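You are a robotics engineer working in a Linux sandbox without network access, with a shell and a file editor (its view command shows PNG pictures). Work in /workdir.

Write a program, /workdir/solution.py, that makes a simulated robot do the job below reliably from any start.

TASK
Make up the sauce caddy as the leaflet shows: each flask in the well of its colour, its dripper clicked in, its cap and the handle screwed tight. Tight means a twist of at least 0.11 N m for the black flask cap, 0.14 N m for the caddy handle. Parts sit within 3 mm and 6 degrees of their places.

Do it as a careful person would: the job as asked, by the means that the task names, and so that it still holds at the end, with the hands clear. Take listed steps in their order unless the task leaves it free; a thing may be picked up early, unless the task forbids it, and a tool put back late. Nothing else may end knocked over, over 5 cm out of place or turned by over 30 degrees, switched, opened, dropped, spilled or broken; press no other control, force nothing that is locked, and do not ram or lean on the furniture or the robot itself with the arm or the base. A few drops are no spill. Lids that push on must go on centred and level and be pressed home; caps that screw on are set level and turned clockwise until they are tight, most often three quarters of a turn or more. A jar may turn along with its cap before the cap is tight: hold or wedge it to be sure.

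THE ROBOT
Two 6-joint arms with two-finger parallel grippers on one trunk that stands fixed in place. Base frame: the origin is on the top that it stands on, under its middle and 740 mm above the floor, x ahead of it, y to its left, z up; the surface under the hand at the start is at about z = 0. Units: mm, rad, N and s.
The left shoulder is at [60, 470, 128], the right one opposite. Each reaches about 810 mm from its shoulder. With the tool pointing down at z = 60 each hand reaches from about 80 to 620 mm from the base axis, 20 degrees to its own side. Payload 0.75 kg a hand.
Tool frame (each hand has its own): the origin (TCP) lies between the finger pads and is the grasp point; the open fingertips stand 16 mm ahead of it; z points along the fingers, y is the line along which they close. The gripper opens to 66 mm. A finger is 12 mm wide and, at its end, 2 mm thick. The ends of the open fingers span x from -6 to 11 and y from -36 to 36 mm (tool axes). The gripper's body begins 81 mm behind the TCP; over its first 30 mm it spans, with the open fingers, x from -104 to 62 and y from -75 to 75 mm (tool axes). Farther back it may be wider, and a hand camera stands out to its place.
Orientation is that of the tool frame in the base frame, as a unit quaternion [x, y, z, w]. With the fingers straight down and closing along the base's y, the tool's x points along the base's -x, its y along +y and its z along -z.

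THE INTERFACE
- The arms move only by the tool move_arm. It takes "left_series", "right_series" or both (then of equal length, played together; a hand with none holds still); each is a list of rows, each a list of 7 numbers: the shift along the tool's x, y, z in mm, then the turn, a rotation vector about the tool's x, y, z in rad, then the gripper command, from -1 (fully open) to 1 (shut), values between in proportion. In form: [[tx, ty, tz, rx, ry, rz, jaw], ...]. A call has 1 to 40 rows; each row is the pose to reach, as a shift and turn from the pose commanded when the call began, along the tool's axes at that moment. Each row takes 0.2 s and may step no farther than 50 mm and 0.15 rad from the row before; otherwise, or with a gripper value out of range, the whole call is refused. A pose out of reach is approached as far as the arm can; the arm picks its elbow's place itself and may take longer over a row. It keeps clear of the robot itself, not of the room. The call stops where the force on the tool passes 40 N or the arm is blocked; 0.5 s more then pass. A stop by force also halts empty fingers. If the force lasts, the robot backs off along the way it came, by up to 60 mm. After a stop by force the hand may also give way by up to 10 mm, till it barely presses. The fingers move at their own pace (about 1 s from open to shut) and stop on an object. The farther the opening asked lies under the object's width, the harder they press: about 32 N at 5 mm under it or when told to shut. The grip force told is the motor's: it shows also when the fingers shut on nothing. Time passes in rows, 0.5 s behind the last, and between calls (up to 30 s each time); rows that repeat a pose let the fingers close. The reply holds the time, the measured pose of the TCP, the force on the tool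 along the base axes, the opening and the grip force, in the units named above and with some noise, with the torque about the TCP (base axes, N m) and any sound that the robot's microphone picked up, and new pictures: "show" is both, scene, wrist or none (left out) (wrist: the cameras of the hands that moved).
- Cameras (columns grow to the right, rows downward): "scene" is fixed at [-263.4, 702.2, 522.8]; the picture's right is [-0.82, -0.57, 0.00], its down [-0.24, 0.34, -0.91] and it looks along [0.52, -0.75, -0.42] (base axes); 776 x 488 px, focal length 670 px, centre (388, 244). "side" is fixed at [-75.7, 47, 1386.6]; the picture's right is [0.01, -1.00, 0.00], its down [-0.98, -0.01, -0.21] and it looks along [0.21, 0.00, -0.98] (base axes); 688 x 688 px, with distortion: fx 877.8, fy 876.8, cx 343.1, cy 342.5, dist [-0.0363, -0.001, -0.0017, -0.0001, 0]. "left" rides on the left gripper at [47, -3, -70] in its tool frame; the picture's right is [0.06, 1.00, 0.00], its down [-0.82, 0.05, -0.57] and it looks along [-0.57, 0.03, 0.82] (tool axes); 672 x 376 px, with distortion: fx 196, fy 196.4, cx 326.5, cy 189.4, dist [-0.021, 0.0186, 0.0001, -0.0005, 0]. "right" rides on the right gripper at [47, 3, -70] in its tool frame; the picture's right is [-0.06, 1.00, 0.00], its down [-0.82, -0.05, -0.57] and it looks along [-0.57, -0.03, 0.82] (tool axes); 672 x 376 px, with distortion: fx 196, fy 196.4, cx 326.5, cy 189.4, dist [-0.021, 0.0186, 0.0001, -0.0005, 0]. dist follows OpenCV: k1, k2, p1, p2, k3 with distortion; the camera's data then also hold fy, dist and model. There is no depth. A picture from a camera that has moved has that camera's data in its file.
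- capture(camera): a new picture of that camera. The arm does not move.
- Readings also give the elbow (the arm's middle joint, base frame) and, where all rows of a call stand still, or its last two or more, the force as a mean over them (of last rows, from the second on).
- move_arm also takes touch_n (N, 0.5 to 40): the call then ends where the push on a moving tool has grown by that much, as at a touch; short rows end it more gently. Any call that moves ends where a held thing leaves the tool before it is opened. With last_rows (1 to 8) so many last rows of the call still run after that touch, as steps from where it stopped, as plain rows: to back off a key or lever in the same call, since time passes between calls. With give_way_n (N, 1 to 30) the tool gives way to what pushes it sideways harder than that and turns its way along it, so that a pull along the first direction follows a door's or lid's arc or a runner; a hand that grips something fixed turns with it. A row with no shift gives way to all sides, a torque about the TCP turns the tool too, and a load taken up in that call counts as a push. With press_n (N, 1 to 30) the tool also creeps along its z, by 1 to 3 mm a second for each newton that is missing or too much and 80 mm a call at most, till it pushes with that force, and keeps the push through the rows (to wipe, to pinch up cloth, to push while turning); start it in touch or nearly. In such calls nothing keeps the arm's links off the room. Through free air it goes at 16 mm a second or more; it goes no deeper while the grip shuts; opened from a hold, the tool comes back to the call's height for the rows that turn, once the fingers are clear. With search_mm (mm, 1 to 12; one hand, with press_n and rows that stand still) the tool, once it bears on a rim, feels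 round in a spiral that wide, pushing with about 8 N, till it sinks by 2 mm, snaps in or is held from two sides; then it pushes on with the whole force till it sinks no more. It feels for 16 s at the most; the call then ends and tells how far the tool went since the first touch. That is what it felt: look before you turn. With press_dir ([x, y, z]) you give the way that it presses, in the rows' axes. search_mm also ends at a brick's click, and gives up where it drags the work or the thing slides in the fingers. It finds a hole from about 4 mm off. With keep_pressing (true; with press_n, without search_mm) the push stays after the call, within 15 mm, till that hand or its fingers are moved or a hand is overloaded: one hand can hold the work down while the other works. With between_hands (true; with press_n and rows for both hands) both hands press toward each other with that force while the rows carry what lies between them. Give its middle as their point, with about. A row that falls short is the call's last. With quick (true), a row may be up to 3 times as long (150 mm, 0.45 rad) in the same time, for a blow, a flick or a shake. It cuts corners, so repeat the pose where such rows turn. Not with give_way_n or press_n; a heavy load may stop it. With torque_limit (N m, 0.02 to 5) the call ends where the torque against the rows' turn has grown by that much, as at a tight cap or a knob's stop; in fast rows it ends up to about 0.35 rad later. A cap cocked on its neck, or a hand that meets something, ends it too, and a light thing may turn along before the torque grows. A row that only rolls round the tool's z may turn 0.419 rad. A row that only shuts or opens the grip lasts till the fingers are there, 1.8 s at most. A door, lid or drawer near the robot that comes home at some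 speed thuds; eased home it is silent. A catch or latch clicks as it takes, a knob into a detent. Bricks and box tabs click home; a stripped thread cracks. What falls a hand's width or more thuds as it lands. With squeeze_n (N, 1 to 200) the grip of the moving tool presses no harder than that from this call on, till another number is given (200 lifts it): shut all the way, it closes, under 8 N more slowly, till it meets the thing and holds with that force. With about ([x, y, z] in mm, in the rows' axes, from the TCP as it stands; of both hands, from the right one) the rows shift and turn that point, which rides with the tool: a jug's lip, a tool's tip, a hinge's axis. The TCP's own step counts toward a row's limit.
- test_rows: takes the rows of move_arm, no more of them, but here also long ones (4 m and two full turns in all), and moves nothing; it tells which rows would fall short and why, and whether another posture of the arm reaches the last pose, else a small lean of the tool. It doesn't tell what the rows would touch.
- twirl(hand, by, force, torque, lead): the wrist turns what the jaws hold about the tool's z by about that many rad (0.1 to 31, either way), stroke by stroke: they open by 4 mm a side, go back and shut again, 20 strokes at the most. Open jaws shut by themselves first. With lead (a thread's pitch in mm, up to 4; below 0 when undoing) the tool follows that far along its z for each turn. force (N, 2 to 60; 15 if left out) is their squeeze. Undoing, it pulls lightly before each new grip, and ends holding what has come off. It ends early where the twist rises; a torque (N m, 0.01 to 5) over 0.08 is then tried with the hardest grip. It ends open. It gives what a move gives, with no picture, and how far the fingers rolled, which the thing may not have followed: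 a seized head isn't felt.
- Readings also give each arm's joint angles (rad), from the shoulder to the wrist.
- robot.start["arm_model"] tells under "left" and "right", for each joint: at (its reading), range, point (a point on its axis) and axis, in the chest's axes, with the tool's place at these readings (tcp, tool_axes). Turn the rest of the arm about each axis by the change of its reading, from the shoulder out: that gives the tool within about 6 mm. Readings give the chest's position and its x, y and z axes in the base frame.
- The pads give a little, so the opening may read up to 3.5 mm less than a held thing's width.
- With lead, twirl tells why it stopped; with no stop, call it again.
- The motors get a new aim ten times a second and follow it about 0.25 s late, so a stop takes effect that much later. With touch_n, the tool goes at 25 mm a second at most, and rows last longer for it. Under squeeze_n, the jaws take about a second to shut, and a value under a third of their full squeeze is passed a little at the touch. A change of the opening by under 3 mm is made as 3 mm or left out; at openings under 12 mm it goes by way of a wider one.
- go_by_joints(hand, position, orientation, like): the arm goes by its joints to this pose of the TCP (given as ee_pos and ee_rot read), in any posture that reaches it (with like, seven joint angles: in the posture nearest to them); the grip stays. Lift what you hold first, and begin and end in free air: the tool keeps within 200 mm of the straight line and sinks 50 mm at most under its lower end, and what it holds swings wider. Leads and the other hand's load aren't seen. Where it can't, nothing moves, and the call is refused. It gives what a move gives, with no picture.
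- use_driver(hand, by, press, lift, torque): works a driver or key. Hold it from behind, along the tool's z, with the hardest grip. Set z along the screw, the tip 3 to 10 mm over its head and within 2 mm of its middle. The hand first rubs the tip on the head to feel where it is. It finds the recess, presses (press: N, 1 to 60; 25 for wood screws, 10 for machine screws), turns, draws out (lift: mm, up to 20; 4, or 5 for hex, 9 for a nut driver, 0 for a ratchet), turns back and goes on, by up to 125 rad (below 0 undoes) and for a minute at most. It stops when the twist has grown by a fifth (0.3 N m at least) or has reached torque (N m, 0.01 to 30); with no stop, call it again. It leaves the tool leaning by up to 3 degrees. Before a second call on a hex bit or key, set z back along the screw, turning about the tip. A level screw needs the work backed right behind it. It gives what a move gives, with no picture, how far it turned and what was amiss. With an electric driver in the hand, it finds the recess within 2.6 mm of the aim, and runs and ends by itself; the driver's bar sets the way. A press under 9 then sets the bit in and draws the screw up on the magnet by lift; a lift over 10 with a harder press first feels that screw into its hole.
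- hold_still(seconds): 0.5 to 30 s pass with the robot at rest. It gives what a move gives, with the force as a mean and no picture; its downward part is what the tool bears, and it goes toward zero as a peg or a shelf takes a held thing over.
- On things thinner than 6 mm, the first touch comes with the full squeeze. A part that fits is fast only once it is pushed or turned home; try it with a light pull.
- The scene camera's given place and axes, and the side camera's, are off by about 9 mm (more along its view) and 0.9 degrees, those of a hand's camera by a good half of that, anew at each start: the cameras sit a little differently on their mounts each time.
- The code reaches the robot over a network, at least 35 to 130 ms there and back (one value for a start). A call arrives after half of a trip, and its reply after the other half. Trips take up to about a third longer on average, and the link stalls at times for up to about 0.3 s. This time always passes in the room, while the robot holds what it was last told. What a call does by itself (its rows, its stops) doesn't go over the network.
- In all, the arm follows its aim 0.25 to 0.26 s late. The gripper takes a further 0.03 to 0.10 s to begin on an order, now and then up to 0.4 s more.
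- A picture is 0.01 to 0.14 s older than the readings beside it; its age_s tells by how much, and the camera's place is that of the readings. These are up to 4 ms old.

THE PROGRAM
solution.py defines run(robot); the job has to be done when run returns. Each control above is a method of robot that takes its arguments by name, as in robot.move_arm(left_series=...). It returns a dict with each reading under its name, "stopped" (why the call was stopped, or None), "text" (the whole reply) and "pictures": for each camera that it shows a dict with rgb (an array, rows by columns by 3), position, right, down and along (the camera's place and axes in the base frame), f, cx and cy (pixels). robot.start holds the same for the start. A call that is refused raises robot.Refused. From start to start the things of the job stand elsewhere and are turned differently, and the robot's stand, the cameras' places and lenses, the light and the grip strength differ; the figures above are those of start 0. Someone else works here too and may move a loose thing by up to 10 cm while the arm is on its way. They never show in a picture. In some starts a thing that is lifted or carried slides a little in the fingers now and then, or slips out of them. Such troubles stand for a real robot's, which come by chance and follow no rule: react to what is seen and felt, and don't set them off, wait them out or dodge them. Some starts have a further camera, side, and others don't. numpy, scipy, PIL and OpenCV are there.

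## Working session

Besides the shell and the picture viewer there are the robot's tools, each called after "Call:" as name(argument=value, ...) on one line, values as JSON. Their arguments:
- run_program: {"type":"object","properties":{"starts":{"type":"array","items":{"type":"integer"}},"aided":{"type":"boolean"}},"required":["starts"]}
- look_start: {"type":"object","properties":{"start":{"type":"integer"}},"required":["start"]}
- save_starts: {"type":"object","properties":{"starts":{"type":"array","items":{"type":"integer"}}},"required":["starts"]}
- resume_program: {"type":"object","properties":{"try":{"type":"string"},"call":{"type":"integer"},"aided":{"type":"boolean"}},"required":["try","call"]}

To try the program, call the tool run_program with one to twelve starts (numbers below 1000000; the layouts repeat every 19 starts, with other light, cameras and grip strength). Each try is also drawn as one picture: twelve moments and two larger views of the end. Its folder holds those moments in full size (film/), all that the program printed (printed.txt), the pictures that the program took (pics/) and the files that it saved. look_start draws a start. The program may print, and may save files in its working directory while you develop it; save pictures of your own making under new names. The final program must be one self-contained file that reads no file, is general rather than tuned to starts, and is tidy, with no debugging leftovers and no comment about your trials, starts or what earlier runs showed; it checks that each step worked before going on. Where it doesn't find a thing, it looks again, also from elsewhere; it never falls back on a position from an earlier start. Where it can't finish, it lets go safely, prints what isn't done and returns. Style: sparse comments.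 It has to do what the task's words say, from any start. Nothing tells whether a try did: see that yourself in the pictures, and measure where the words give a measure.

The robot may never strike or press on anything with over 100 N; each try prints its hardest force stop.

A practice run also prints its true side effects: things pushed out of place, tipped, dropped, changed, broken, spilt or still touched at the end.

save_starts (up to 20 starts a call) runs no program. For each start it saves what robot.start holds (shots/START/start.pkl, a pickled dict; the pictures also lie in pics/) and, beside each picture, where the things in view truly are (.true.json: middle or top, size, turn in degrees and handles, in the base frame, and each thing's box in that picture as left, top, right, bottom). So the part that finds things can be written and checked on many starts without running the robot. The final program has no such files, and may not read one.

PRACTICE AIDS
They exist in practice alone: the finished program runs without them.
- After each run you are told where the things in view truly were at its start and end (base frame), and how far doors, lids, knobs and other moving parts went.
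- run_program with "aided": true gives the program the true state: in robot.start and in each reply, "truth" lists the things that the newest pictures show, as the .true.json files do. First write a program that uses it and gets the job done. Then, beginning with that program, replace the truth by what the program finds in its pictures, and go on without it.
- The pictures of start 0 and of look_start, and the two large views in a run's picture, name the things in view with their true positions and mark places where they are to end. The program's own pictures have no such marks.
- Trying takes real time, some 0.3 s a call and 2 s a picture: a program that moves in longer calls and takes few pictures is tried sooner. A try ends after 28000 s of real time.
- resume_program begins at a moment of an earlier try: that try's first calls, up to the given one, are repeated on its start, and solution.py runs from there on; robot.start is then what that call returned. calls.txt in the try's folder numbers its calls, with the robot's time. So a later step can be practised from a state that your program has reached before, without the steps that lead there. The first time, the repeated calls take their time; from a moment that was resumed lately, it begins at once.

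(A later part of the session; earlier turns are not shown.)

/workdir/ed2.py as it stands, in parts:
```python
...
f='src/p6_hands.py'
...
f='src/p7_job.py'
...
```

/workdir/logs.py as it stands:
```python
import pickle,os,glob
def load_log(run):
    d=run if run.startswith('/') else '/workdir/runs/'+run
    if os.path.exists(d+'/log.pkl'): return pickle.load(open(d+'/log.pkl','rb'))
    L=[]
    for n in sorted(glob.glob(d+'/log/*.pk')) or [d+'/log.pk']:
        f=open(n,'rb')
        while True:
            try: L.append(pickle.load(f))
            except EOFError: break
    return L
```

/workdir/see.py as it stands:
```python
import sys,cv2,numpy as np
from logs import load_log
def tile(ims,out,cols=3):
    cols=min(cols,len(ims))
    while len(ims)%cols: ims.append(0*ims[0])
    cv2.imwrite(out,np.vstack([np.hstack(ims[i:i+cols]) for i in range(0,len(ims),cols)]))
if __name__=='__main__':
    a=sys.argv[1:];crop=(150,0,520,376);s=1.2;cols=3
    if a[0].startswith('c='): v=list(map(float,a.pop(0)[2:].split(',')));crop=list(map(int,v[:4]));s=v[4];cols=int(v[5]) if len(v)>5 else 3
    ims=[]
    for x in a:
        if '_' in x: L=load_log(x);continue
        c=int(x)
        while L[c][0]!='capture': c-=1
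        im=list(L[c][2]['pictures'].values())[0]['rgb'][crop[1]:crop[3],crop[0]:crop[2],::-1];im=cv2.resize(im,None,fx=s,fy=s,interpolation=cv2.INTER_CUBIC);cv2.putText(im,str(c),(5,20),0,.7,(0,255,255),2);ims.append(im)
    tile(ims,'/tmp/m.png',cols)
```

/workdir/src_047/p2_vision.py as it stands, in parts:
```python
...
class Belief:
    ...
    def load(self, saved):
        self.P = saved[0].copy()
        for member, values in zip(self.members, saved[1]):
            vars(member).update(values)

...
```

Call:
run_program(starts=[3001,3008,3009,3010,3011,3012,3013,3014,3015,3016,3017,3019])

```text
start 3001: the program ran to its end; ended at 1274 s after 673 calls; force stops 0; side effects: none; picture: runs/047_start3001/film.png
truly, at the start (base frame, mm): sauce caddy middle [297.0, 59.0, 20.0], turned -8.0 degrees; red sauce flask middle [245.0, 412.0, 62.0], turned -86.0 degrees; yellow sauce flask middle [209.0, 249.0, 62.0], turned -72.0 degrees; green sauce flask middle [320.0, 262.0, 62.0], turned -179.0 degrees; brown sauce flask middle [386.0, 385.0, 62.0], turned 145.0 degrees; white dripper middle [393.0, -63.0, 34.0], turned -95.0 degrees; black flask cap middle [334.0, -298.0, 16.0], turned 180.0 degrees; white dripper middle [389.0, -105.0, 34.0], turned -95.0 degrees; black flask cap middle [255.0, -146.0, 16.0], turned -81.0 degrees; white dripper middle [386.0, -146.0, 34.0], turned -95.0 degrees; black flask cap middle [520.0, -189.0, 16.0], turned -178.0 degrees; white dripper middle [382.0, -188.0, 34.0], turned -95.0 degrees; black flask cap middle [274.0, -308.0, 16.0], turned 99.0 degrees; caddy handle middle [126.0, -172.0, 10.0], turned 102.0 degrees; dripper holder middle [386.0, -146.0, 15.0], turned -95.0 degrees;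 leaflet middle [645.0, 107.0, 133.0], turned -101.0 degrees
truly, at the end (base frame, mm): sauce caddy middle [297.0, 58.0, 20.0], turned -8.0 degrees; red sauce flask middle [266.0, 100.0, 70.0], turned 169.0 degrees; yellow sauce flask middle [339.0, 89.0, 70.0], turned -101.0 degrees; green sauce flask middle [255.0, 27.0, 70.0], turned 79.0 degrees; brown sauce flask middle [328.0, 16.0, 70.0], turned 79.0 degrees; white dripper middle [339.0, 89.0, 136.0], turned -85.0 degrees; black flask cap middle [328.0, 16.0, 135.0], turned -125.0 degrees; white dripper middle [255.0, 27.0, 136.0], turned 139.0 degrees; black flask cap middle [339.0, 89.0, 135.0], turned -61.0 degrees; white dripper middle [328.0, 16.0, 136.0], turned -71.0 degrees; black flask cap middle [266.0, 100.0, 135.0], turned -139.0 degrees; white dripper middle [266.0, 100.0, 136.0], turned -71.0 degrees; black flask cap middle [255.0, 27.0, 135.0], turned 131.0 degrees; caddy handle middle [297.0, 58.0, 115.0], turned -67.0 degrees; dripper holder middle [382.0, -150.0, 15.0], turned -95.0 degrees
the caddy is made up

start 3008: the program ran to its end; ended at 1550 s after 786 calls; force stops 0; side effects: none; picture: runs/047_start3008/film.png
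truly, at the start (base frame, mm): sauce caddy middle [419.0, 85.0, 20.0], turned 100.0 degrees; red sauce flask middle [462.0, 229.0, 62.0], turned 170.0 degrees; yellow sauce flask middle [457.0, 336.0, 62.0], turned -69.0 degrees; green sauce flask middle [216.0, 49.0, 62.0], turned 60.0 degrees; brown sauce flask middle [350.0, 348.0, 62.0], turned 158.0 degrees; white dripper middle [431.0, -47.0, 34.0], turned -89.0 degrees; black flask cap middle [359.0, -225.0, 16.0], turned -173.0 degrees; white dripper middle [432.0, -89.0, 34.0], turned -89.0 degrees; black flask cap middle [197.0, -333.0, 16.0], turned 119.0 degrees; white dripper middle [433.0, -131.0, 34.0], turned -89.0 degrees; black flask cap middle [275.0, -193.0, 16.0], turned 47.0 degrees; white dripper middle [434.0, -173.0, 34.0], turned -89.0 degrees; black flask cap middle [202.0, -200.0, 16.0], turned -39.0 degrees; caddy handle middle [273.0, -287.0, 10.0], turned -76.0 degrees; dripper holder middle [433.0, -131.0, 15.0], turned -89.0 degrees; leaflet middle [656.0, 77.0, 133.0], turned -91.0 degrees
truly, at the end (base frame, mm): sauce caddy middle [418.0, 86.0, 20.0], turned 100.0 degrees; red sauce flask middle [388.0, 43.0, 70.0], turned -172.0 degrees; yellow sauce flask middle [375.0, 117.0, 70.0], turned -173.0 degrees; green sauce flask middle [461.0, 56.0, 70.0], turned 7.0 degrees; brown sauce flask middle [448.0, 129.0, 70.0], turned 97.0 degrees; white dripper middle [461.0, 56.0, 136.0], turned -54.0 degrees; black flask cap middle [388.0, 43.0, 135.0], turned 30.0 degrees; white dripper middle [448.0, 129.0, 136.0], turned -54.0 degrees; black flask cap middle [375.0, 117.0, 135.0], turned 35.0 degrees; white dripper middle [388.0, 43.0, 136.0], turned -82.0 degrees; black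 flask cap middle [461.0, 56.0, 135.0], turned 65.0 degrees; white dripper middle [375.0, 117.0, 136.0], turned 173.0 degrees; black flask cap middle [448.0, 129.0, 135.0], turned -18.0 degrees; caddy handle middle [418.0, 86.0, 115.0], turned -94.0 degrees; dripper holder middle [430.0, -134.0, 15.0], turned -88.0 degrees
the caddy is made up

start 3009: the program ran to its end; ended at 1209 s after 657 calls; force stops 0; side effects: none; picture: runs/047_start3009/film.png
truly, at the start (base frame, mm): sauce caddy middle [320.0, 71.0, 20.0], turned -91.0 degrees; red sauce flask middle [313.0, 268.0, 62.0], turned -41.0 degrees; yellow sauce flask middle [399.0, 327.0, 62.0], turned -160.0 degrees; green sauce flask middle [298.0, 367.0, 62.0], turned -44.0 degrees; brown sauce flask middle [439.0, -5.0, 62.0], turned -84.0 degrees; white dripper middle [362.0, -61.0, 34.0], turned -92.0 degrees; black flask cap middle [457.0, 81.0, 16.0], turned 83.0 degrees; white dripper middle [361.0, -103.0, 34.0], turned -92.0 degrees; black flask cap middle [107.0, -175.0, 16.0], turned 83.0 degrees; white dripper middle [360.0, -145.0, 34.0], turned -92.0 degrees; black flask cap middle [430.0, -343.0, 16.0], turned -96.0 degrees; white dripper middle [359.0, -187.0, 34.0], turned -92.0 degrees; black flask cap middle [470.0, -237.0, 16.0], turned 85.0 degrees; caddy handle middle [207.0, -379.0, 10.0], turned -126.0 degrees; dripper holder middle [360.0, -145.0, 15.0], turned -92.0 degrees; leaflet middle [619.0, 17.0, 133.0], turned -97.0 degrees
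truly, at the end (base frame, mm): sauce caddy middle [319.0, 70.0, 20.0], turned -93.0 degrees; red sauce flask middle [358.0, 105.0, 70.0], turned -95.0 degrees; yellow sauce flask middle [354.0, 31.0, 70.0], turned 86.0 degrees; green sauce flask middle [284.0, 108.0, 70.0], turned -95.0 degrees; brown sauce flask middle [280.0, 34.0, 70.0], turned -95.0 degrees; white dripper middle [284.0, 108.0, 136.0], turned -94.0 degrees; black flask cap middle [358.0, 105.0, 135.0], turned 32.0 degrees; white dripper middle [358.0, 105.0, 136.0], turned -66.0 degrees; black flask cap middle [284.0, 108.0, 135.0], turned 91.0 degrees; black flask cap middle [280.0, 34.0, 135.0], turned -59.0 degrees; white dripper middle [354.0, 31.0, 136.0], turned -80.0 degrees; black flask cap middle [354.0, 31.0, 135.0], turned 114.0 degrees; caddy handle middle [319.0, 70.0, 115.0], turned -93.0 degrees; dripper holder middle [357.0, -147.0, 15.0], turned -92.0 degrees
the caddy is made up

start 3010: the program ran to its end; ended at 1488 s after 742 calls; force stops 0; side effects: none; picture: runs/047_start3010/film.png
truly, at the start (base frame, mm): sauce caddy middle [314.0, -30.0, 20.0], turned -10.0 degrees; red sauce flask middle [232.0, 200.0, 62.0], turned 143.0 degrees; yellow sauce flask middle [283.0, 313.0, 62.0], turned -144.0 degrees; green sauce flask middle [252.0, 97.0, 62.0], turned 74.0 degrees; brown sauce flask middle [77.0, 139.0, 62.0], turned -108.0 degrees; white dripper middle [270.0, -171.0, 34.0], turned -90.0 degrees; black flask cap middle [189.0, -342.0, 16.0], turned -147.0 degrees; white dripper middle [270.0, -213.0, 34.0], turned -90.0 degrees; black flask cap middle [382.0, -246.0, 16.0], turned 13.0 degrees; white dripper middle [270.0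, -255.0, 34.0], turned -90.0 degrees; black flask cap middle [187.0, -203.0, 16.0], turned 155.0 degrees; white dripper middle [270.0, -297.0, 34.0], turned -90.0 degrees; black flask cap middle [223.0, -417.0, 16.0], turned -155.0 degrees; caddy handle middle [13.0, -150.0, 10.0], turned -116.0 degrees; dripper holder middle [270.0, -255.0, 15.0], turned -90.0 degrees
truly, at the end (base frame, mm): sauce caddy middle [314.0, -29.0, 20.0], turned -10.0 degrees; red sauce flask middle [284.0, 14.0, 70.0], turned 77.0 degrees; yellow sauce flask middle [357.0, 1.0, 70.0], turned 167.0 degrees; green sauce flask middle [271.0, -59.0, 70.0], turned 78.0 degrees; brown sauce flask middle [344.0, -72.0, 70.0], turned -103.0 degrees; white dripper middle [284.0, 14.0, 136.0], turned -88.0 degrees; black flask cap middle [344.0, -72.0, 135.0], turned -144.0 degrees; white dripper middle [271.0, -59.0, 136.0], turned -89.0 degrees; black flask cap middle [357.0, 1.0, 135.0], turned 31.0 degrees; white dripper middle [344.0, -72.0, 136.0], turned -88.0 degrees; black flask cap middle [284.0, 14.0, 135.0], turned 141.0 degrees; white dripper middle [357.0, 1.0, 136.0], turned -73.0 degrees; black flask cap middle [271.0, -59.0, 135.0], turned -123.0 degrees; caddy handle middle [314.0, -29.0, 115.0], turned -160.0 degrees; dripper holder middle [266.0, -259.0, 15.0], turned -90.0 degrees
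the caddy is made up

start 3011: the program ran to its end; ended at 1546 s after 826 calls; force stops 0; side effects: none; picture: runs/047_start3011/film.png
truly, at the start (base frame, mm): sauce caddy middle [413.0, 64.0, 20.0], turned -111.0 degrees; red sauce flask middle [452.0, 288.0, 62.0], turned 180.0 degrees; yellow sauce flask middle [344.0, 231.0, 62.0], turned 144.0 degrees; green sauce flask middle [227.0, 147.0, 62.0], turned 101.0 degrees; brown sauce flask middle [257.0, 376.0, 62.0], turned -64.0 degrees; white dripper middle [370.0, -71.0, 34.0], turned -90.0 degrees; black flask cap middle [219.0, -273.0, 16.0], turned 37.0 degrees; white dripper middle [370.0, -113.0, 34.0], turned -90.0 degrees; black flask cap middle [507.0, -109.0, 16.0], turned 3.0 degrees; white dripper middle [370.0, -155.0, 34.0], turned -90.0 degrees; black flask cap middle [495.0, -292.0, 16.0], turned -17.0 degrees; white dripper middle [370.0, -197.0, 34.0], turned -90.0 degrees; black flask cap middle [501.0, -224.0, 16.0], turned -140.0 degrees; caddy handle middle [238.0, -331.0, 10.0], turned -73.0 degrees; dripper holder middle [370.0, -155.0, 15.0], turned -90.0 degrees; leaflet middle [666.0, 162.0, 133.0], turned -86.0 degrees
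truly, at the end (base frame, mm): sauce caddy middle [409.0, 64.0, 20.0], turned -113.0 degrees; red sauce flask middle [458.0, 83.0, 70.0], turned 157.0 degrees; yellow sauce flask middle [429.0, 15.0, 70.0], turned 154.0 degrees; green sauce flask middle [390.0, 112.0, 70.0], turned 154.0 degrees; brown sauce flask middle [361.0, 44.0, 70.0], turned -26.0 degrees; white dripper middle [458.0, 83.0, 136.0], turned -114.0 degrees; black flask cap middle [458.0, 83.0, 135.0], turned 176.0 degrees; white dripper middle [390.0, 112.0, 136.0], turned -53.0 degrees; black flask cap middle [429.0, 15.0, 135.0], turned 31.0 degrees; white dripper middle [429.0, 15.0, 136.0], turned -56.0 degrees; black flask cap middle [361.0, 44.0, 135.0], turned 17.0 degrees; white dripper middle [361.0, 44.0, 136.0], turned -86.0 degrees; black flask cap middle [390.0, 112.0, 135.0], turned -17.0 degrees; caddy handle middle [409.0, 64.0, 115.0], turned -142.0 degrees; dripper holder middle [369.0, -159.0, 15.0], turned -90.0 degrees
something has slipped out of the right hand
the caddy is made up

start 3012: the program ran to its end; ended at 1490 s after 761 calls; force stops 0; side effects: none; picture: runs/047_start3012/film.png
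truly, at the start (base frame, mm): sauce caddy middle [313.0, -7.0, 20.0], turned 165.0 degrees; red sauce flask middle [205.0, 203.0, 62.0], turned 3.0 degrees; yellow sauce flask middle [310.0, 158.0, 62.0], turned -148.0 degrees; green sauce flask middle [-1.0, 170.0, 62.0], turned -41.0 degrees; brown sauce flask middle [120.0, 182.0, 62.0], turned 93.0 degrees; white dripper middle [212.0, -181.0, 34.0], turned -97.0 degrees; black flask cap middle [357.0, -181.0, 16.0], turned -112.0 degrees; white dripper middle [206.0, -222.0, 34.0], turned -97.0 degrees; black flask cap middle [97.0, -332.0, 16.0], turned -10.0 degrees; white dripper middle [201.0, -264.0, 34.0], turned -97.0 degrees; black flask cap middle [179.0, -64.0, 16.0], turned 88.0 degrees; white dripper middle [196.0, -306.0, 34.0], turned -97.0 degrees; black flask cap middle [92.0, -116.0, 16.0], turned -30.0 degrees; caddy handle middle [244.0, -290.0, 10.0], turned -29.0 degrees; leaflet middle [549.0, -119.0, 133.0], turned -91.0 degrees; dripper holder middle [201.0, -264.0, 15.0], turned -97.0 degrees
truly, at the end (base frame, mm): sauce caddy middle [313.0, -8.0, 20.0], turned 164.0 degrees; red sauce flask middle [339.0, -53.0, 70.0], turned -18.0 degrees; yellow sauce flask middle [267.0, -33.0, 70.0], turned 162.0 degrees; green sauce flask middle [359.0, 18.0, 70.0], turned 72.0 degrees; brown sauce flask middle [288.0, 38.0, 70.0], turned 72.0 degrees; white dripper middle [267.0, -33.0, 136.0], turned -108.0 degrees; black flask cap middle [267.0, -33.0, 135.0], turned -85.0 degrees; white dripper middle [339.0, -53.0, 136.0], turned -93.0 degrees; black flask cap middle [339.0, -53.0, 135.0], turned -19.0 degrees; white dripper middle [288.0, 38.0, 136.0], turned -60.0 degrees; black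 flask cap middle [288.0, 38.0, 135.0], turned -178.0 degrees; white dripper middle [359.0, 18.0, 136.0], turned -93.0 degrees; black flask cap middle [359.0, 18.0, 135.0], turned 62.0 degrees; caddy handle middle [313.0, -8.0, 115.0], turned 59.0 degrees; dripper holder middle [200.0, -266.0, 15.0], turned -97.0 degrees
the caddy is made up

start 3013: the program ran to its end; ended at 1287 s after 684 calls; force stops 0; side effects: none; picture: runs/047_start3013/film.png
truly, at the start (base frame, mm): sauce caddy middle [204.0, 17.0, 20.0], turned 0.0 degrees; red sauce flask middle [240.0, 367.0, 62.0], turned 157.0 degrees; yellow sauce flask middle [387.0, 142.0, 62.0], turned 110.0 degrees; green sauce flask middle [469.0, 242.0, 62.0], turned 136.0 degrees; brown sauce flask middle [252.0, 229.0, 62.0], turned -157.0 degrees; white dripper middle [314.0, -106.0, 34.0], turned -92.0 degrees; black flask cap middle [436.0, -224.0, 16.0], turned -69.0 degrees; white dripper middle [313.0, -148.0, 34.0], turned -92.0 degrees; black flask cap middle [134.0, -338.0, 16.0], turned 42.0 degrees; white dripper middle [312.0, -190.0, 34.0], turned -92.0 degrees; black flask cap middle [308.0, -401.0, 16.0], turned 0.0 degrees; white dripper middle [311.0, -232.0, 34.0], turned -92.0 degrees; black flask cap middle [352.0, -33.0, 16.0], turned -138.0 degrees; caddy handle middle [162.0, -204.0, 10.0], turned 174.0 degrees; dripper holder middle [312.0, -190.0, 15.0], turned -92.0 degrees; leaflet middle [596.0, -49.0, 133.0], turned -93.0 degrees
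truly, at the end (base frame, mm): sauce caddy middle [204.0, 17.0, 20.0], turned 0.0 degrees; red sauce flask middle [167.0, 55.0, 70.0], turned 87.0 degrees; yellow sauce flask middle [241.0, 54.0, 70.0], turned 87.0 degrees; green sauce flask middle [167.0, -19.0, 70.0], turned 177.0 degrees; brown sauce flask middle [241.0, -20.0, 70.0], turned -93.0 degrees; white dripper middle [241.0, 54.0, 136.0], turned -77.0 degrees; black flask cap middle [167.0, -19.0, 135.0], turned -72.0 degrees; white dripper middle [167.0, 55.0, 136.0], turned -62.0 degrees; black flask cap middle [241.0, -20.0, 135.0], turned 50.0 degrees; white dripper middle [167.0, -19.0, 136.0], turned -63.0 degrees; black flask cap middle [167.0, 55.0, 135.0], turned 57.0 degrees; white dripper middle [241.0, -20.0, 136.0], turned -63.0 degrees; black flask cap middle [241.0, 54.0, 135.0], turned -126.0 degrees; caddy handle middle [204.0, 17.0, 115.0], turned -91.0 degrees; dripper holder middle [309.0, -194.0, 15.0], turned -92.0 degrees
the caddy is made up

start 3014: the program ran to its end; ended at 1570 s after 817 calls; force stops 0; side effects: none; picture: runs/047_start3014/film.png
truly, at the start (base frame, mm): sauce caddy middle [309.0, 67.0, 20.0], turned -91.0 degrees; red sauce flask middle [332.0, 231.0, 62.0], turned -22.0 degrees; yellow sauce flask middle [248.0, 183.0, 62.0], turned 6.0 degrees; green sauce flask middle [141.0, 296.0, 62.0], turned -23.0 degrees; brown sauce flask middle [394.0, 325.0, 62.0], turned 133.0 degrees; white dripper middle [370.0, -71.0, 34.0], turned -90.0 degrees; black flask cap middle [174.0, -164.0, 16.0], turned 28.0 degrees; white dripper middle [370.0, -113.0, 34.0], turned -90.0 degrees; black flask cap middle [89.0, -218.0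, 16.0], turned -107.0 degrees; white dripper middle [370.0, -155.0, 34.0], turned -90.0 degrees; black flask cap middle [255.0, -233.0, 16.0], turned 17.0 degrees; white dripper middle [370.0, -197.0, 34.0], turned -90.0 degrees; black flask cap middle [353.0, -295.0, 16.0], turned -9.0 degrees; caddy handle middle [463.0, 19.0, 10.0], turned -38.0 degrees; dripper holder middle [370.0, -155.0, 15.0], turned -90.0 degrees; leaflet middle [641.0, -16.0, 133.0], turned -90.0 degrees
truly, at the end (base frame, mm): sauce caddy middle [310.0, 67.0, 20.0], turned -92.0 degrees; red sauce flask middle [348.0, 102.0, 70.0], turned -94.0 degrees; yellow sauce flask middle [345.0, 28.0, 70.0], turned -4.0 degrees; green sauce flask middle [274.0, 105.0, 70.0], turned -4.0 degrees; brown sauce flask middle [272.0, 31.0, 70.0], turned 176.0 degrees; white dripper middle [274.0, 105.0, 136.0], turned -50.0 degrees; black flask cap middle [348.0, 102.0, 135.0], turned 57.0 degrees; white dripper middle [348.0, 102.0, 136.0], turned -79.0 degrees; black flask cap middle [274.0, 105.0, 135.0], turned 39.0 degrees; white dripper middle [345.0, 28.0, 136.0], turned -78.0 degrees; black flask cap middle [272.0, 31.0, 135.0], turned 32.0 degrees; white dripper middle [272.0, 31.0, 136.0], turned -65.0 degrees; black flask cap middle [345.0, 28.0, 135.0], turned -12.0 degrees; caddy handle middle [310.0, 67.0, 115.0], turned -47.0 degrees; dripper holder middle [369.0, -155.0, 15.0], turned -90.0 degrees
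the caddy is made up

start 3015: the program ran to its end; ended at 1583 s after 803 calls; force stops 0; side effects: none; picture: runs/047_start3015/film.png
truly, at the start (base frame, mm): sauce caddy middle [323.0, -29.0, 20.0], turned -88.0 degrees; red sauce flask middle [445.0, 17.0, 62.0], turned 112.0 degrees; yellow sauce flask middle [298.0, 109.0, 62.0], turned 9.0 degrees; green sauce flask middle [280.0, 274.0, 62.0], turned -94.0 degrees; brown sauce flask middle [445.0, -117.0, 62.0], turned -144.0 degrees; white dripper middle [351.0, -149.0, 34.0], turned -88.0 degrees; black flask cap middle [164.0, -244.0, 16.0], turned -38.0 degrees; white dripper middle [353.0, -191.0, 34.0], turned -88.0 degrees; black flask cap middle [235.0, -377.0, 16.0], turned -66.0 degrees; white dripper middle [355.0, -233.0, 34.0], turned -88.0 degrees; black flask cap middle [187.0, -183.0, 16.0], turned -180.0 degrees; white dripper middle [356.0, -275.0, 34.0], turned -88.0 degrees; black flask cap middle [229.0, -273.0, 16.0], turned -66.0 degrees; caddy handle middle [425.0, -412.0, 10.0], turned -116.0 degrees; dripper holder middle [355.0, -233.0, 15.0], turned -88.0 degrees; leaflet middle [641.0, 37.0, 133.0], turned -98.0 degrees
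truly, at the end (base frame, mm): sauce caddy middle [323.0, -27.0, 20.0], turned -90.0 degrees; red sauce flask middle [360.0, 10.0, 70.0], turned 89.0 degrees; yellow sauce flask middle [360.0, -64.0, 70.0], turned -3.0 degrees; green sauce flask middle [286.0, 10.0, 70.0], turned 178.0 degrees; brown sauce flask middle [286.0, -64.0, 70.0], turned -92.0 degrees; white dripper middle [360.0, 10.0, 136.0], turned -77.0 degrees; black flask cap middle [286.0, 10.0, 135.0], turned -162.0 degrees; white dripper middle [286.0, -64.0, 136.0], turned -63.0 degrees; black flask cap middle [360.0, -64.0, 135.0], turned -54.0 degrees; white dripper middle [360.0, -64.0, 136.0], turned -77.0 degrees; black flask cap middle [286.0, -64.0, 135.0], turned 168.0 degrees; white dripper middle [286.0, 10.0, 136.0], turned 177.0 degrees; black flask cap middle [360.0, 10.0, 135.0], turned -53.0 degrees; caddy handle middle [323.0, -27.0, 115.0], turned 60.0 degrees; dripper holder middle [352.0, -234.0, 15.0], turned -87.0 degrees
the caddy is made up

start 3016: the program ran to its end; ended at 1423 s after 754 calls; force stops 0; side effects: none; picture: runs/047_start3016/film.png
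truly, at the start (base frame, mm): sauce caddy middle [243.0, 23.0, 20.0], turned -83.0 degrees; red sauce flask middle [319.0, 260.0, 62.0], turned 122.0 degrees; yellow sauce flask middle [325.0, 180.0, 62.0], turned 38.0 degrees; green sauce flask middle [217.0, 235.0, 62.0], turned 132.0 degrees; brown sauce flask middle [114.0, 159.0, 62.0], turned 19.0 degrees; white dripper middle [312.0, -102.0, 34.0], turned -88.0 degrees; black flask cap middle [228.0, -142.0, 16.0], turned -168.0 degrees; white dripper middle [313.0, -144.0, 34.0], turned -88.0 degrees; black flask cap middle [427.0, -79.0, 16.0], turned 119.0 degrees; white dripper middle [314.0, -186.0, 34.0], turned -88.0 degrees; black flask cap middle [139.0, -181.0, 16.0], turned 138.0 degrees; white dripper middle [316.0, -228.0, 34.0], turned -88.0 degrees; black flask cap middle [437.0, -168.0, 16.0], turned -108.0 degrees; caddy handle middle [85.0, -252.0, 10.0], turned -78.0 degrees; dripper holder middle [314.0, -186.0, 15.0], turned -88.0 degrees; leaflet middle [589.0, 34.0, 133.0], turned -95.0 degrees
truly, at the end (base frame, mm): sauce caddy middle [243.0, 23.0, 20.0], turned -84.0 degrees; red sauce flask middle [276.0, 64.0, 70.0], turned 93.0 degrees; yellow sauce flask middle [284.0, -10.0, 70.0], turned 93.0 degrees; green sauce flask middle [203.0, 56.0, 70.0], turned 93.0 degrees; brown sauce flask middle [210.0, -17.0, 70.0], turned 93.0 degrees; white dripper middle [203.0, 56.0, 136.0], turned -71.0 degrees; black flask cap middle [210.0, -17.0, 135.0], turned -107.0 degrees; white dripper middle [276.0, 64.0, 136.0], turned -72.0 degrees; black flask cap middle [276.0, 64.0, 135.0], turned 128.0 degrees; white dripper middle [210.0, -17.0, 136.0], turned -56.0 degrees; black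 flask cap middle [203.0, 56.0, 135.0], turned 148.0 degrees; white dripper middle [284.0, -10.0, 136.0], turned -72.0 degrees; black flask cap middle [284.0, -10.0, 135.0], turned -138.0 degrees; caddy handle middle [243.0, 23.0, 115.0], turned -69.0 degrees; dripper holder middle [312.0, -190.0, 15.0], turned -89.0 degrees
the caddy is made up

start 3017: the program ran to its end; ended at 1273 s after 675 calls; force stops 0; side effects: none; picture: runs/047_start3017/film.png
truly, at the start (base frame, mm): sauce caddy middle [196.0, 79.0, 20.0], turned -98.0 degrees; red sauce flask middle [189.0, 283.0, 62.0], turned 129.0 degrees; yellow sauce flask middle [292.0, 397.0, 62.0], turned 164.0 degrees; green sauce flask middle [131.0, 203.0, 62.0], turned 174.0 degrees; brown sauce flask middle [334.0, 211.0, 62.0], turned 177.0 degrees; white dripper middle [265.0, -50.0, 34.0], turned -90.0 degrees; black flask cap middle [431.0, -206.0, 16.0], turned -171.0 degrees; white dripper middle [265.0, -92.0, 34.0], turned -90.0 degrees; black flask cap middle [352.0, -178.0, 16.0], turned 56.0 degrees; white dripper middle [265.0, -134.0, 34.0], turned -90.0 degrees; black flask cap middle [51.0, -175.0, 16.0], turned 20.0 degrees; white dripper middle [265.0, -176.0, 34.0], turned -90.0 degrees; black flask cap middle [120.0, -89.0, 16.0], turned 161.0 degrees; caddy handle middle [178.0, -284.0, 10.0], turned -178.0 degrees; leaflet middle [538.0, 66.0, 133.0], turned -77.0 degrees; dripper holder middle [265.0, -134.0, 15.0], turned -90.0 degrees
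truly, at the end (base frame, mm): sauce caddy middle [195.0, 78.0, 20.0], turned -99.0 degrees; red sauce flask middle [237.0, 109.0, 70.0], turned 79.0 degrees; yellow sauce flask middle [226.0, 35.0, 70.0], turned -11.0 degrees; green sauce flask middle [164.0, 120.0, 70.0], turned 169.0 degrees; brown sauce flask middle [153.0, 46.0, 70.0], turned 79.0 degrees; white dripper middle [164.0, 120.0, 136.0], turned 168.0 degrees; black flask cap middle [164.0, 120.0, 135.0], turned -123.0 degrees; white dripper middle [237.0, 109.0, 136.0], turned -86.0 degrees; black flask cap middle [153.0, 46.0, 135.0], turned -43.0 degrees; white dripper middle [153.0, 46.0, 136.0], turned 140.0 degrees; black flask cap middle [226.0, 35.0, 135.0], turned -3.0 degrees; white dripper middle [226.0, 35.0, 136.0], turned -86.0 degrees; black flask cap middle [237.0, 109.0, 135.0], turned 103.0 degrees; caddy handle middle [195.0, 78.0, 115.0], turned -68.0 degrees; dripper holder middle [265.0, -135.0, 15.0], turned -90.0 degrees
the caddy is made up

start 3019: the program ran to its end; ended at 1398 s after 743 calls; force stops 0; side effects: none; picture: runs/047_start3019/film.png
truly, at the start (base frame, mm): sauce caddy middle [314.0, 58.0, 20.0], turned -97.0 degrees; red sauce flask middle [171.0, 300.0, 62.0], turned 76.0 degrees; yellow sauce flask middle [461.0, 1.0, 62.0], turned -89.0 degrees; green sauce flask middle [301.0, 373.0, 62.0], turned 60.0 degrees; brown sauce flask middle [172.0, 189.0, 62.0], turned 122.0 degrees; white dripper middle [375.0, -65.0, 34.0], turned -88.0 degrees; black flask cap middle [205.0, -273.0, 16.0], turned 50.0 degrees; white dripper middle [376.0, -107.0, 34.0], turned -88.0 degrees; black flask cap middle [297.0, 224.0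, 16.0], turned -178.0 degrees; white dripper middle [378.0, -149.0, 34.0], turned -88.0 degrees; black flask cap middle [164.0, -17.0, 16.0], turned 107.0 degrees; white dripper middle [379.0, -191.0, 34.0], turned -88.0 degrees; black flask cap middle [527.0, -189.0, 16.0], turned -152.0 degrees; caddy handle middle [367.0, -363.0, 10.0], turned -90.0 degrees; dripper holder middle [378.0, -149.0, 15.0], turned -88.0 degrees; leaflet middle [633.0, 203.0, 133.0], turned -83.0 degrees
truly, at the end (base frame, mm): sauce caddy middle [311.0, 60.0, 20.0], turned -99.0 degrees; red sauce flask middle [354.0, 91.0, 70.0], turned -12.0 degrees; yellow sauce flask middle [342.0, 18.0, 70.0], turned -102.0 degrees; green sauce flask middle [281.0, 103.0, 70.0], turned -12.0 degrees; brown sauce flask middle [269.0, 30.0, 70.0], turned 168.0 degrees; white dripper middle [354.0, 91.0, 136.0], turned -57.0 degrees; black flask cap middle [269.0, 30.0, 135.0], turned 53.0 degrees; white dripper middle [281.0, 103.0, 136.0], turned -102.0 degrees; black flask cap middle [281.0, 103.0, 135.0], turned 148.0 degrees; white dripper middle [342.0, 18.0, 136.0], turned -87.0 degrees; black flask cap middle [354.0, 91.0, 135.0], turned 125.0 degrees; white dripper middle [269.0, 30.0, 136.0], turned -73.0 degrees; black flask cap middle [342.0, 18.0, 135.0], turned -119.0 degrees; caddy handle middle [311.0, 60.0, 115.0], turned -99.0 degrees; dripper holder middle [376.0, -150.0, 15.0], turned -88.0 degrees
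the caddy is made up
```

```bash
cd /workdir && cat > tmp.py <<'E'
import glob,json,cv2,numpy as np,sys
from see import tile
def pics(r):
    F=sorted((int(f.split('/')[-1].split('_')[0]),f) for f in glob.glob('runs/%s/pics/*t.png'%r))
    return [(n,f,np.array(json.load(open(f[:-3]+'json'))['position'])) for n,f in F]
def im(r,n,f):
    i=cv2.imread(f)[0:290,190:470].copy();cv2.putText(i,'%s %d%s'%(r[-4:],n,'r' if 'right' in f else 'l'),(5,20),0,.6,(0,255,255),2);return i
ims=[]
r='047_start3011';P=pics(r)
k=next(i for i,(n,f,p) in enumerate(P) if n>60 and p[2]>335 and abs(p[1])>420)
ims+=[im(r,n,f) for n,f,p in P[k-3:k+3]]
r='047_start3009';P=[x for x in pics(r) if 215<x[0]<310]
ims+=[im(r,*P[i][:2]) for i in np.linspace(0,len(P)-1,12).astype(int)]
tile(ims,'/tmp/m.png',6)
E
python tmp.py
```

```text
(no output)
```

View /tmp/m.png

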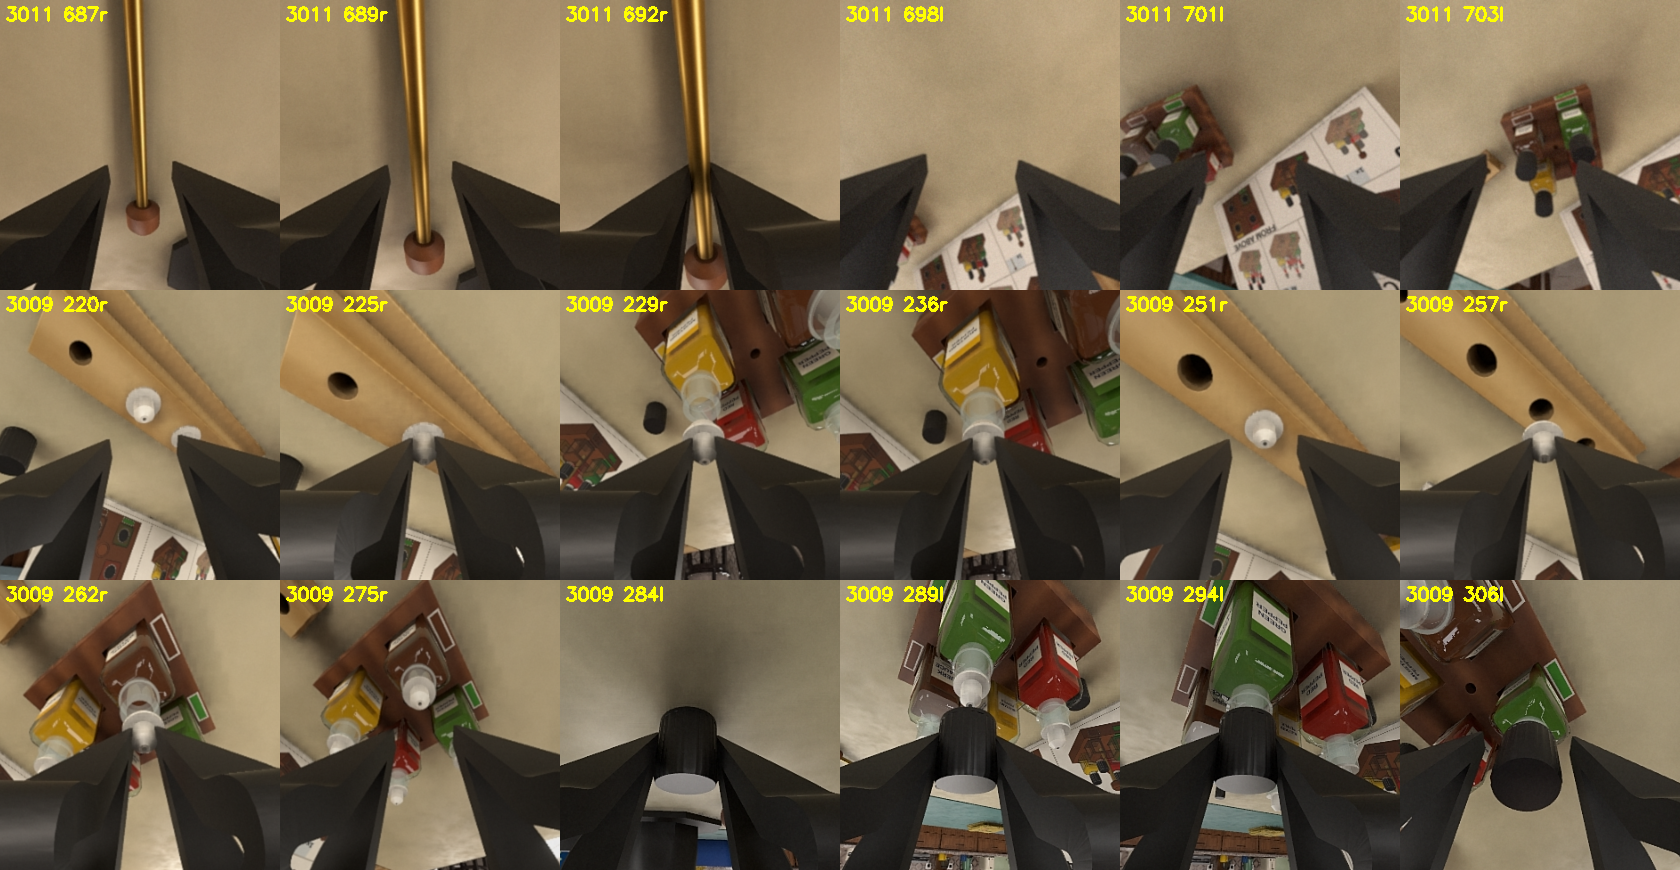

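```bash
cd /workdir && cmp solution.py runs/047_start3019/solution.py && echo same; grep -nE "open\(|pickle|truth|#dev|\.say|imwrite|imread" solution.py; grep -n "print(" solution.py; grep -nE "^\s*# " solution.py | grep -v -- "-----"
```

```text
same
1801:            print(trouble)
1830:    print('not done: ' + ', '.join(missing) if missing else 'the caddy is made up')
148:# How an edge looks: weights on (outside - inside) of R, G, B; its kind; its scatter in px.
149:# A step shows against anything, a silhouette only against other things, and a thin line has two sides.
212:                # At a low slant a glossy face mirrors the room, and its near rim is the edge that shows.
433:        # A common inward or outward bias of each kind of edge is estimated along and dropped.
959:# Ranges of brightness, log(red / green) and log(green / blue), all relative to the table top.
1030:# Small parts may come to rest anyhow: their hue, their radius and the turns from which to fit them.
1417:            # Later tries spiral outward, most along the line of sight, where one camera tells least.
1427:            # A thing that slides in the fingers feels like one that sinks, so only a look can tell.
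```

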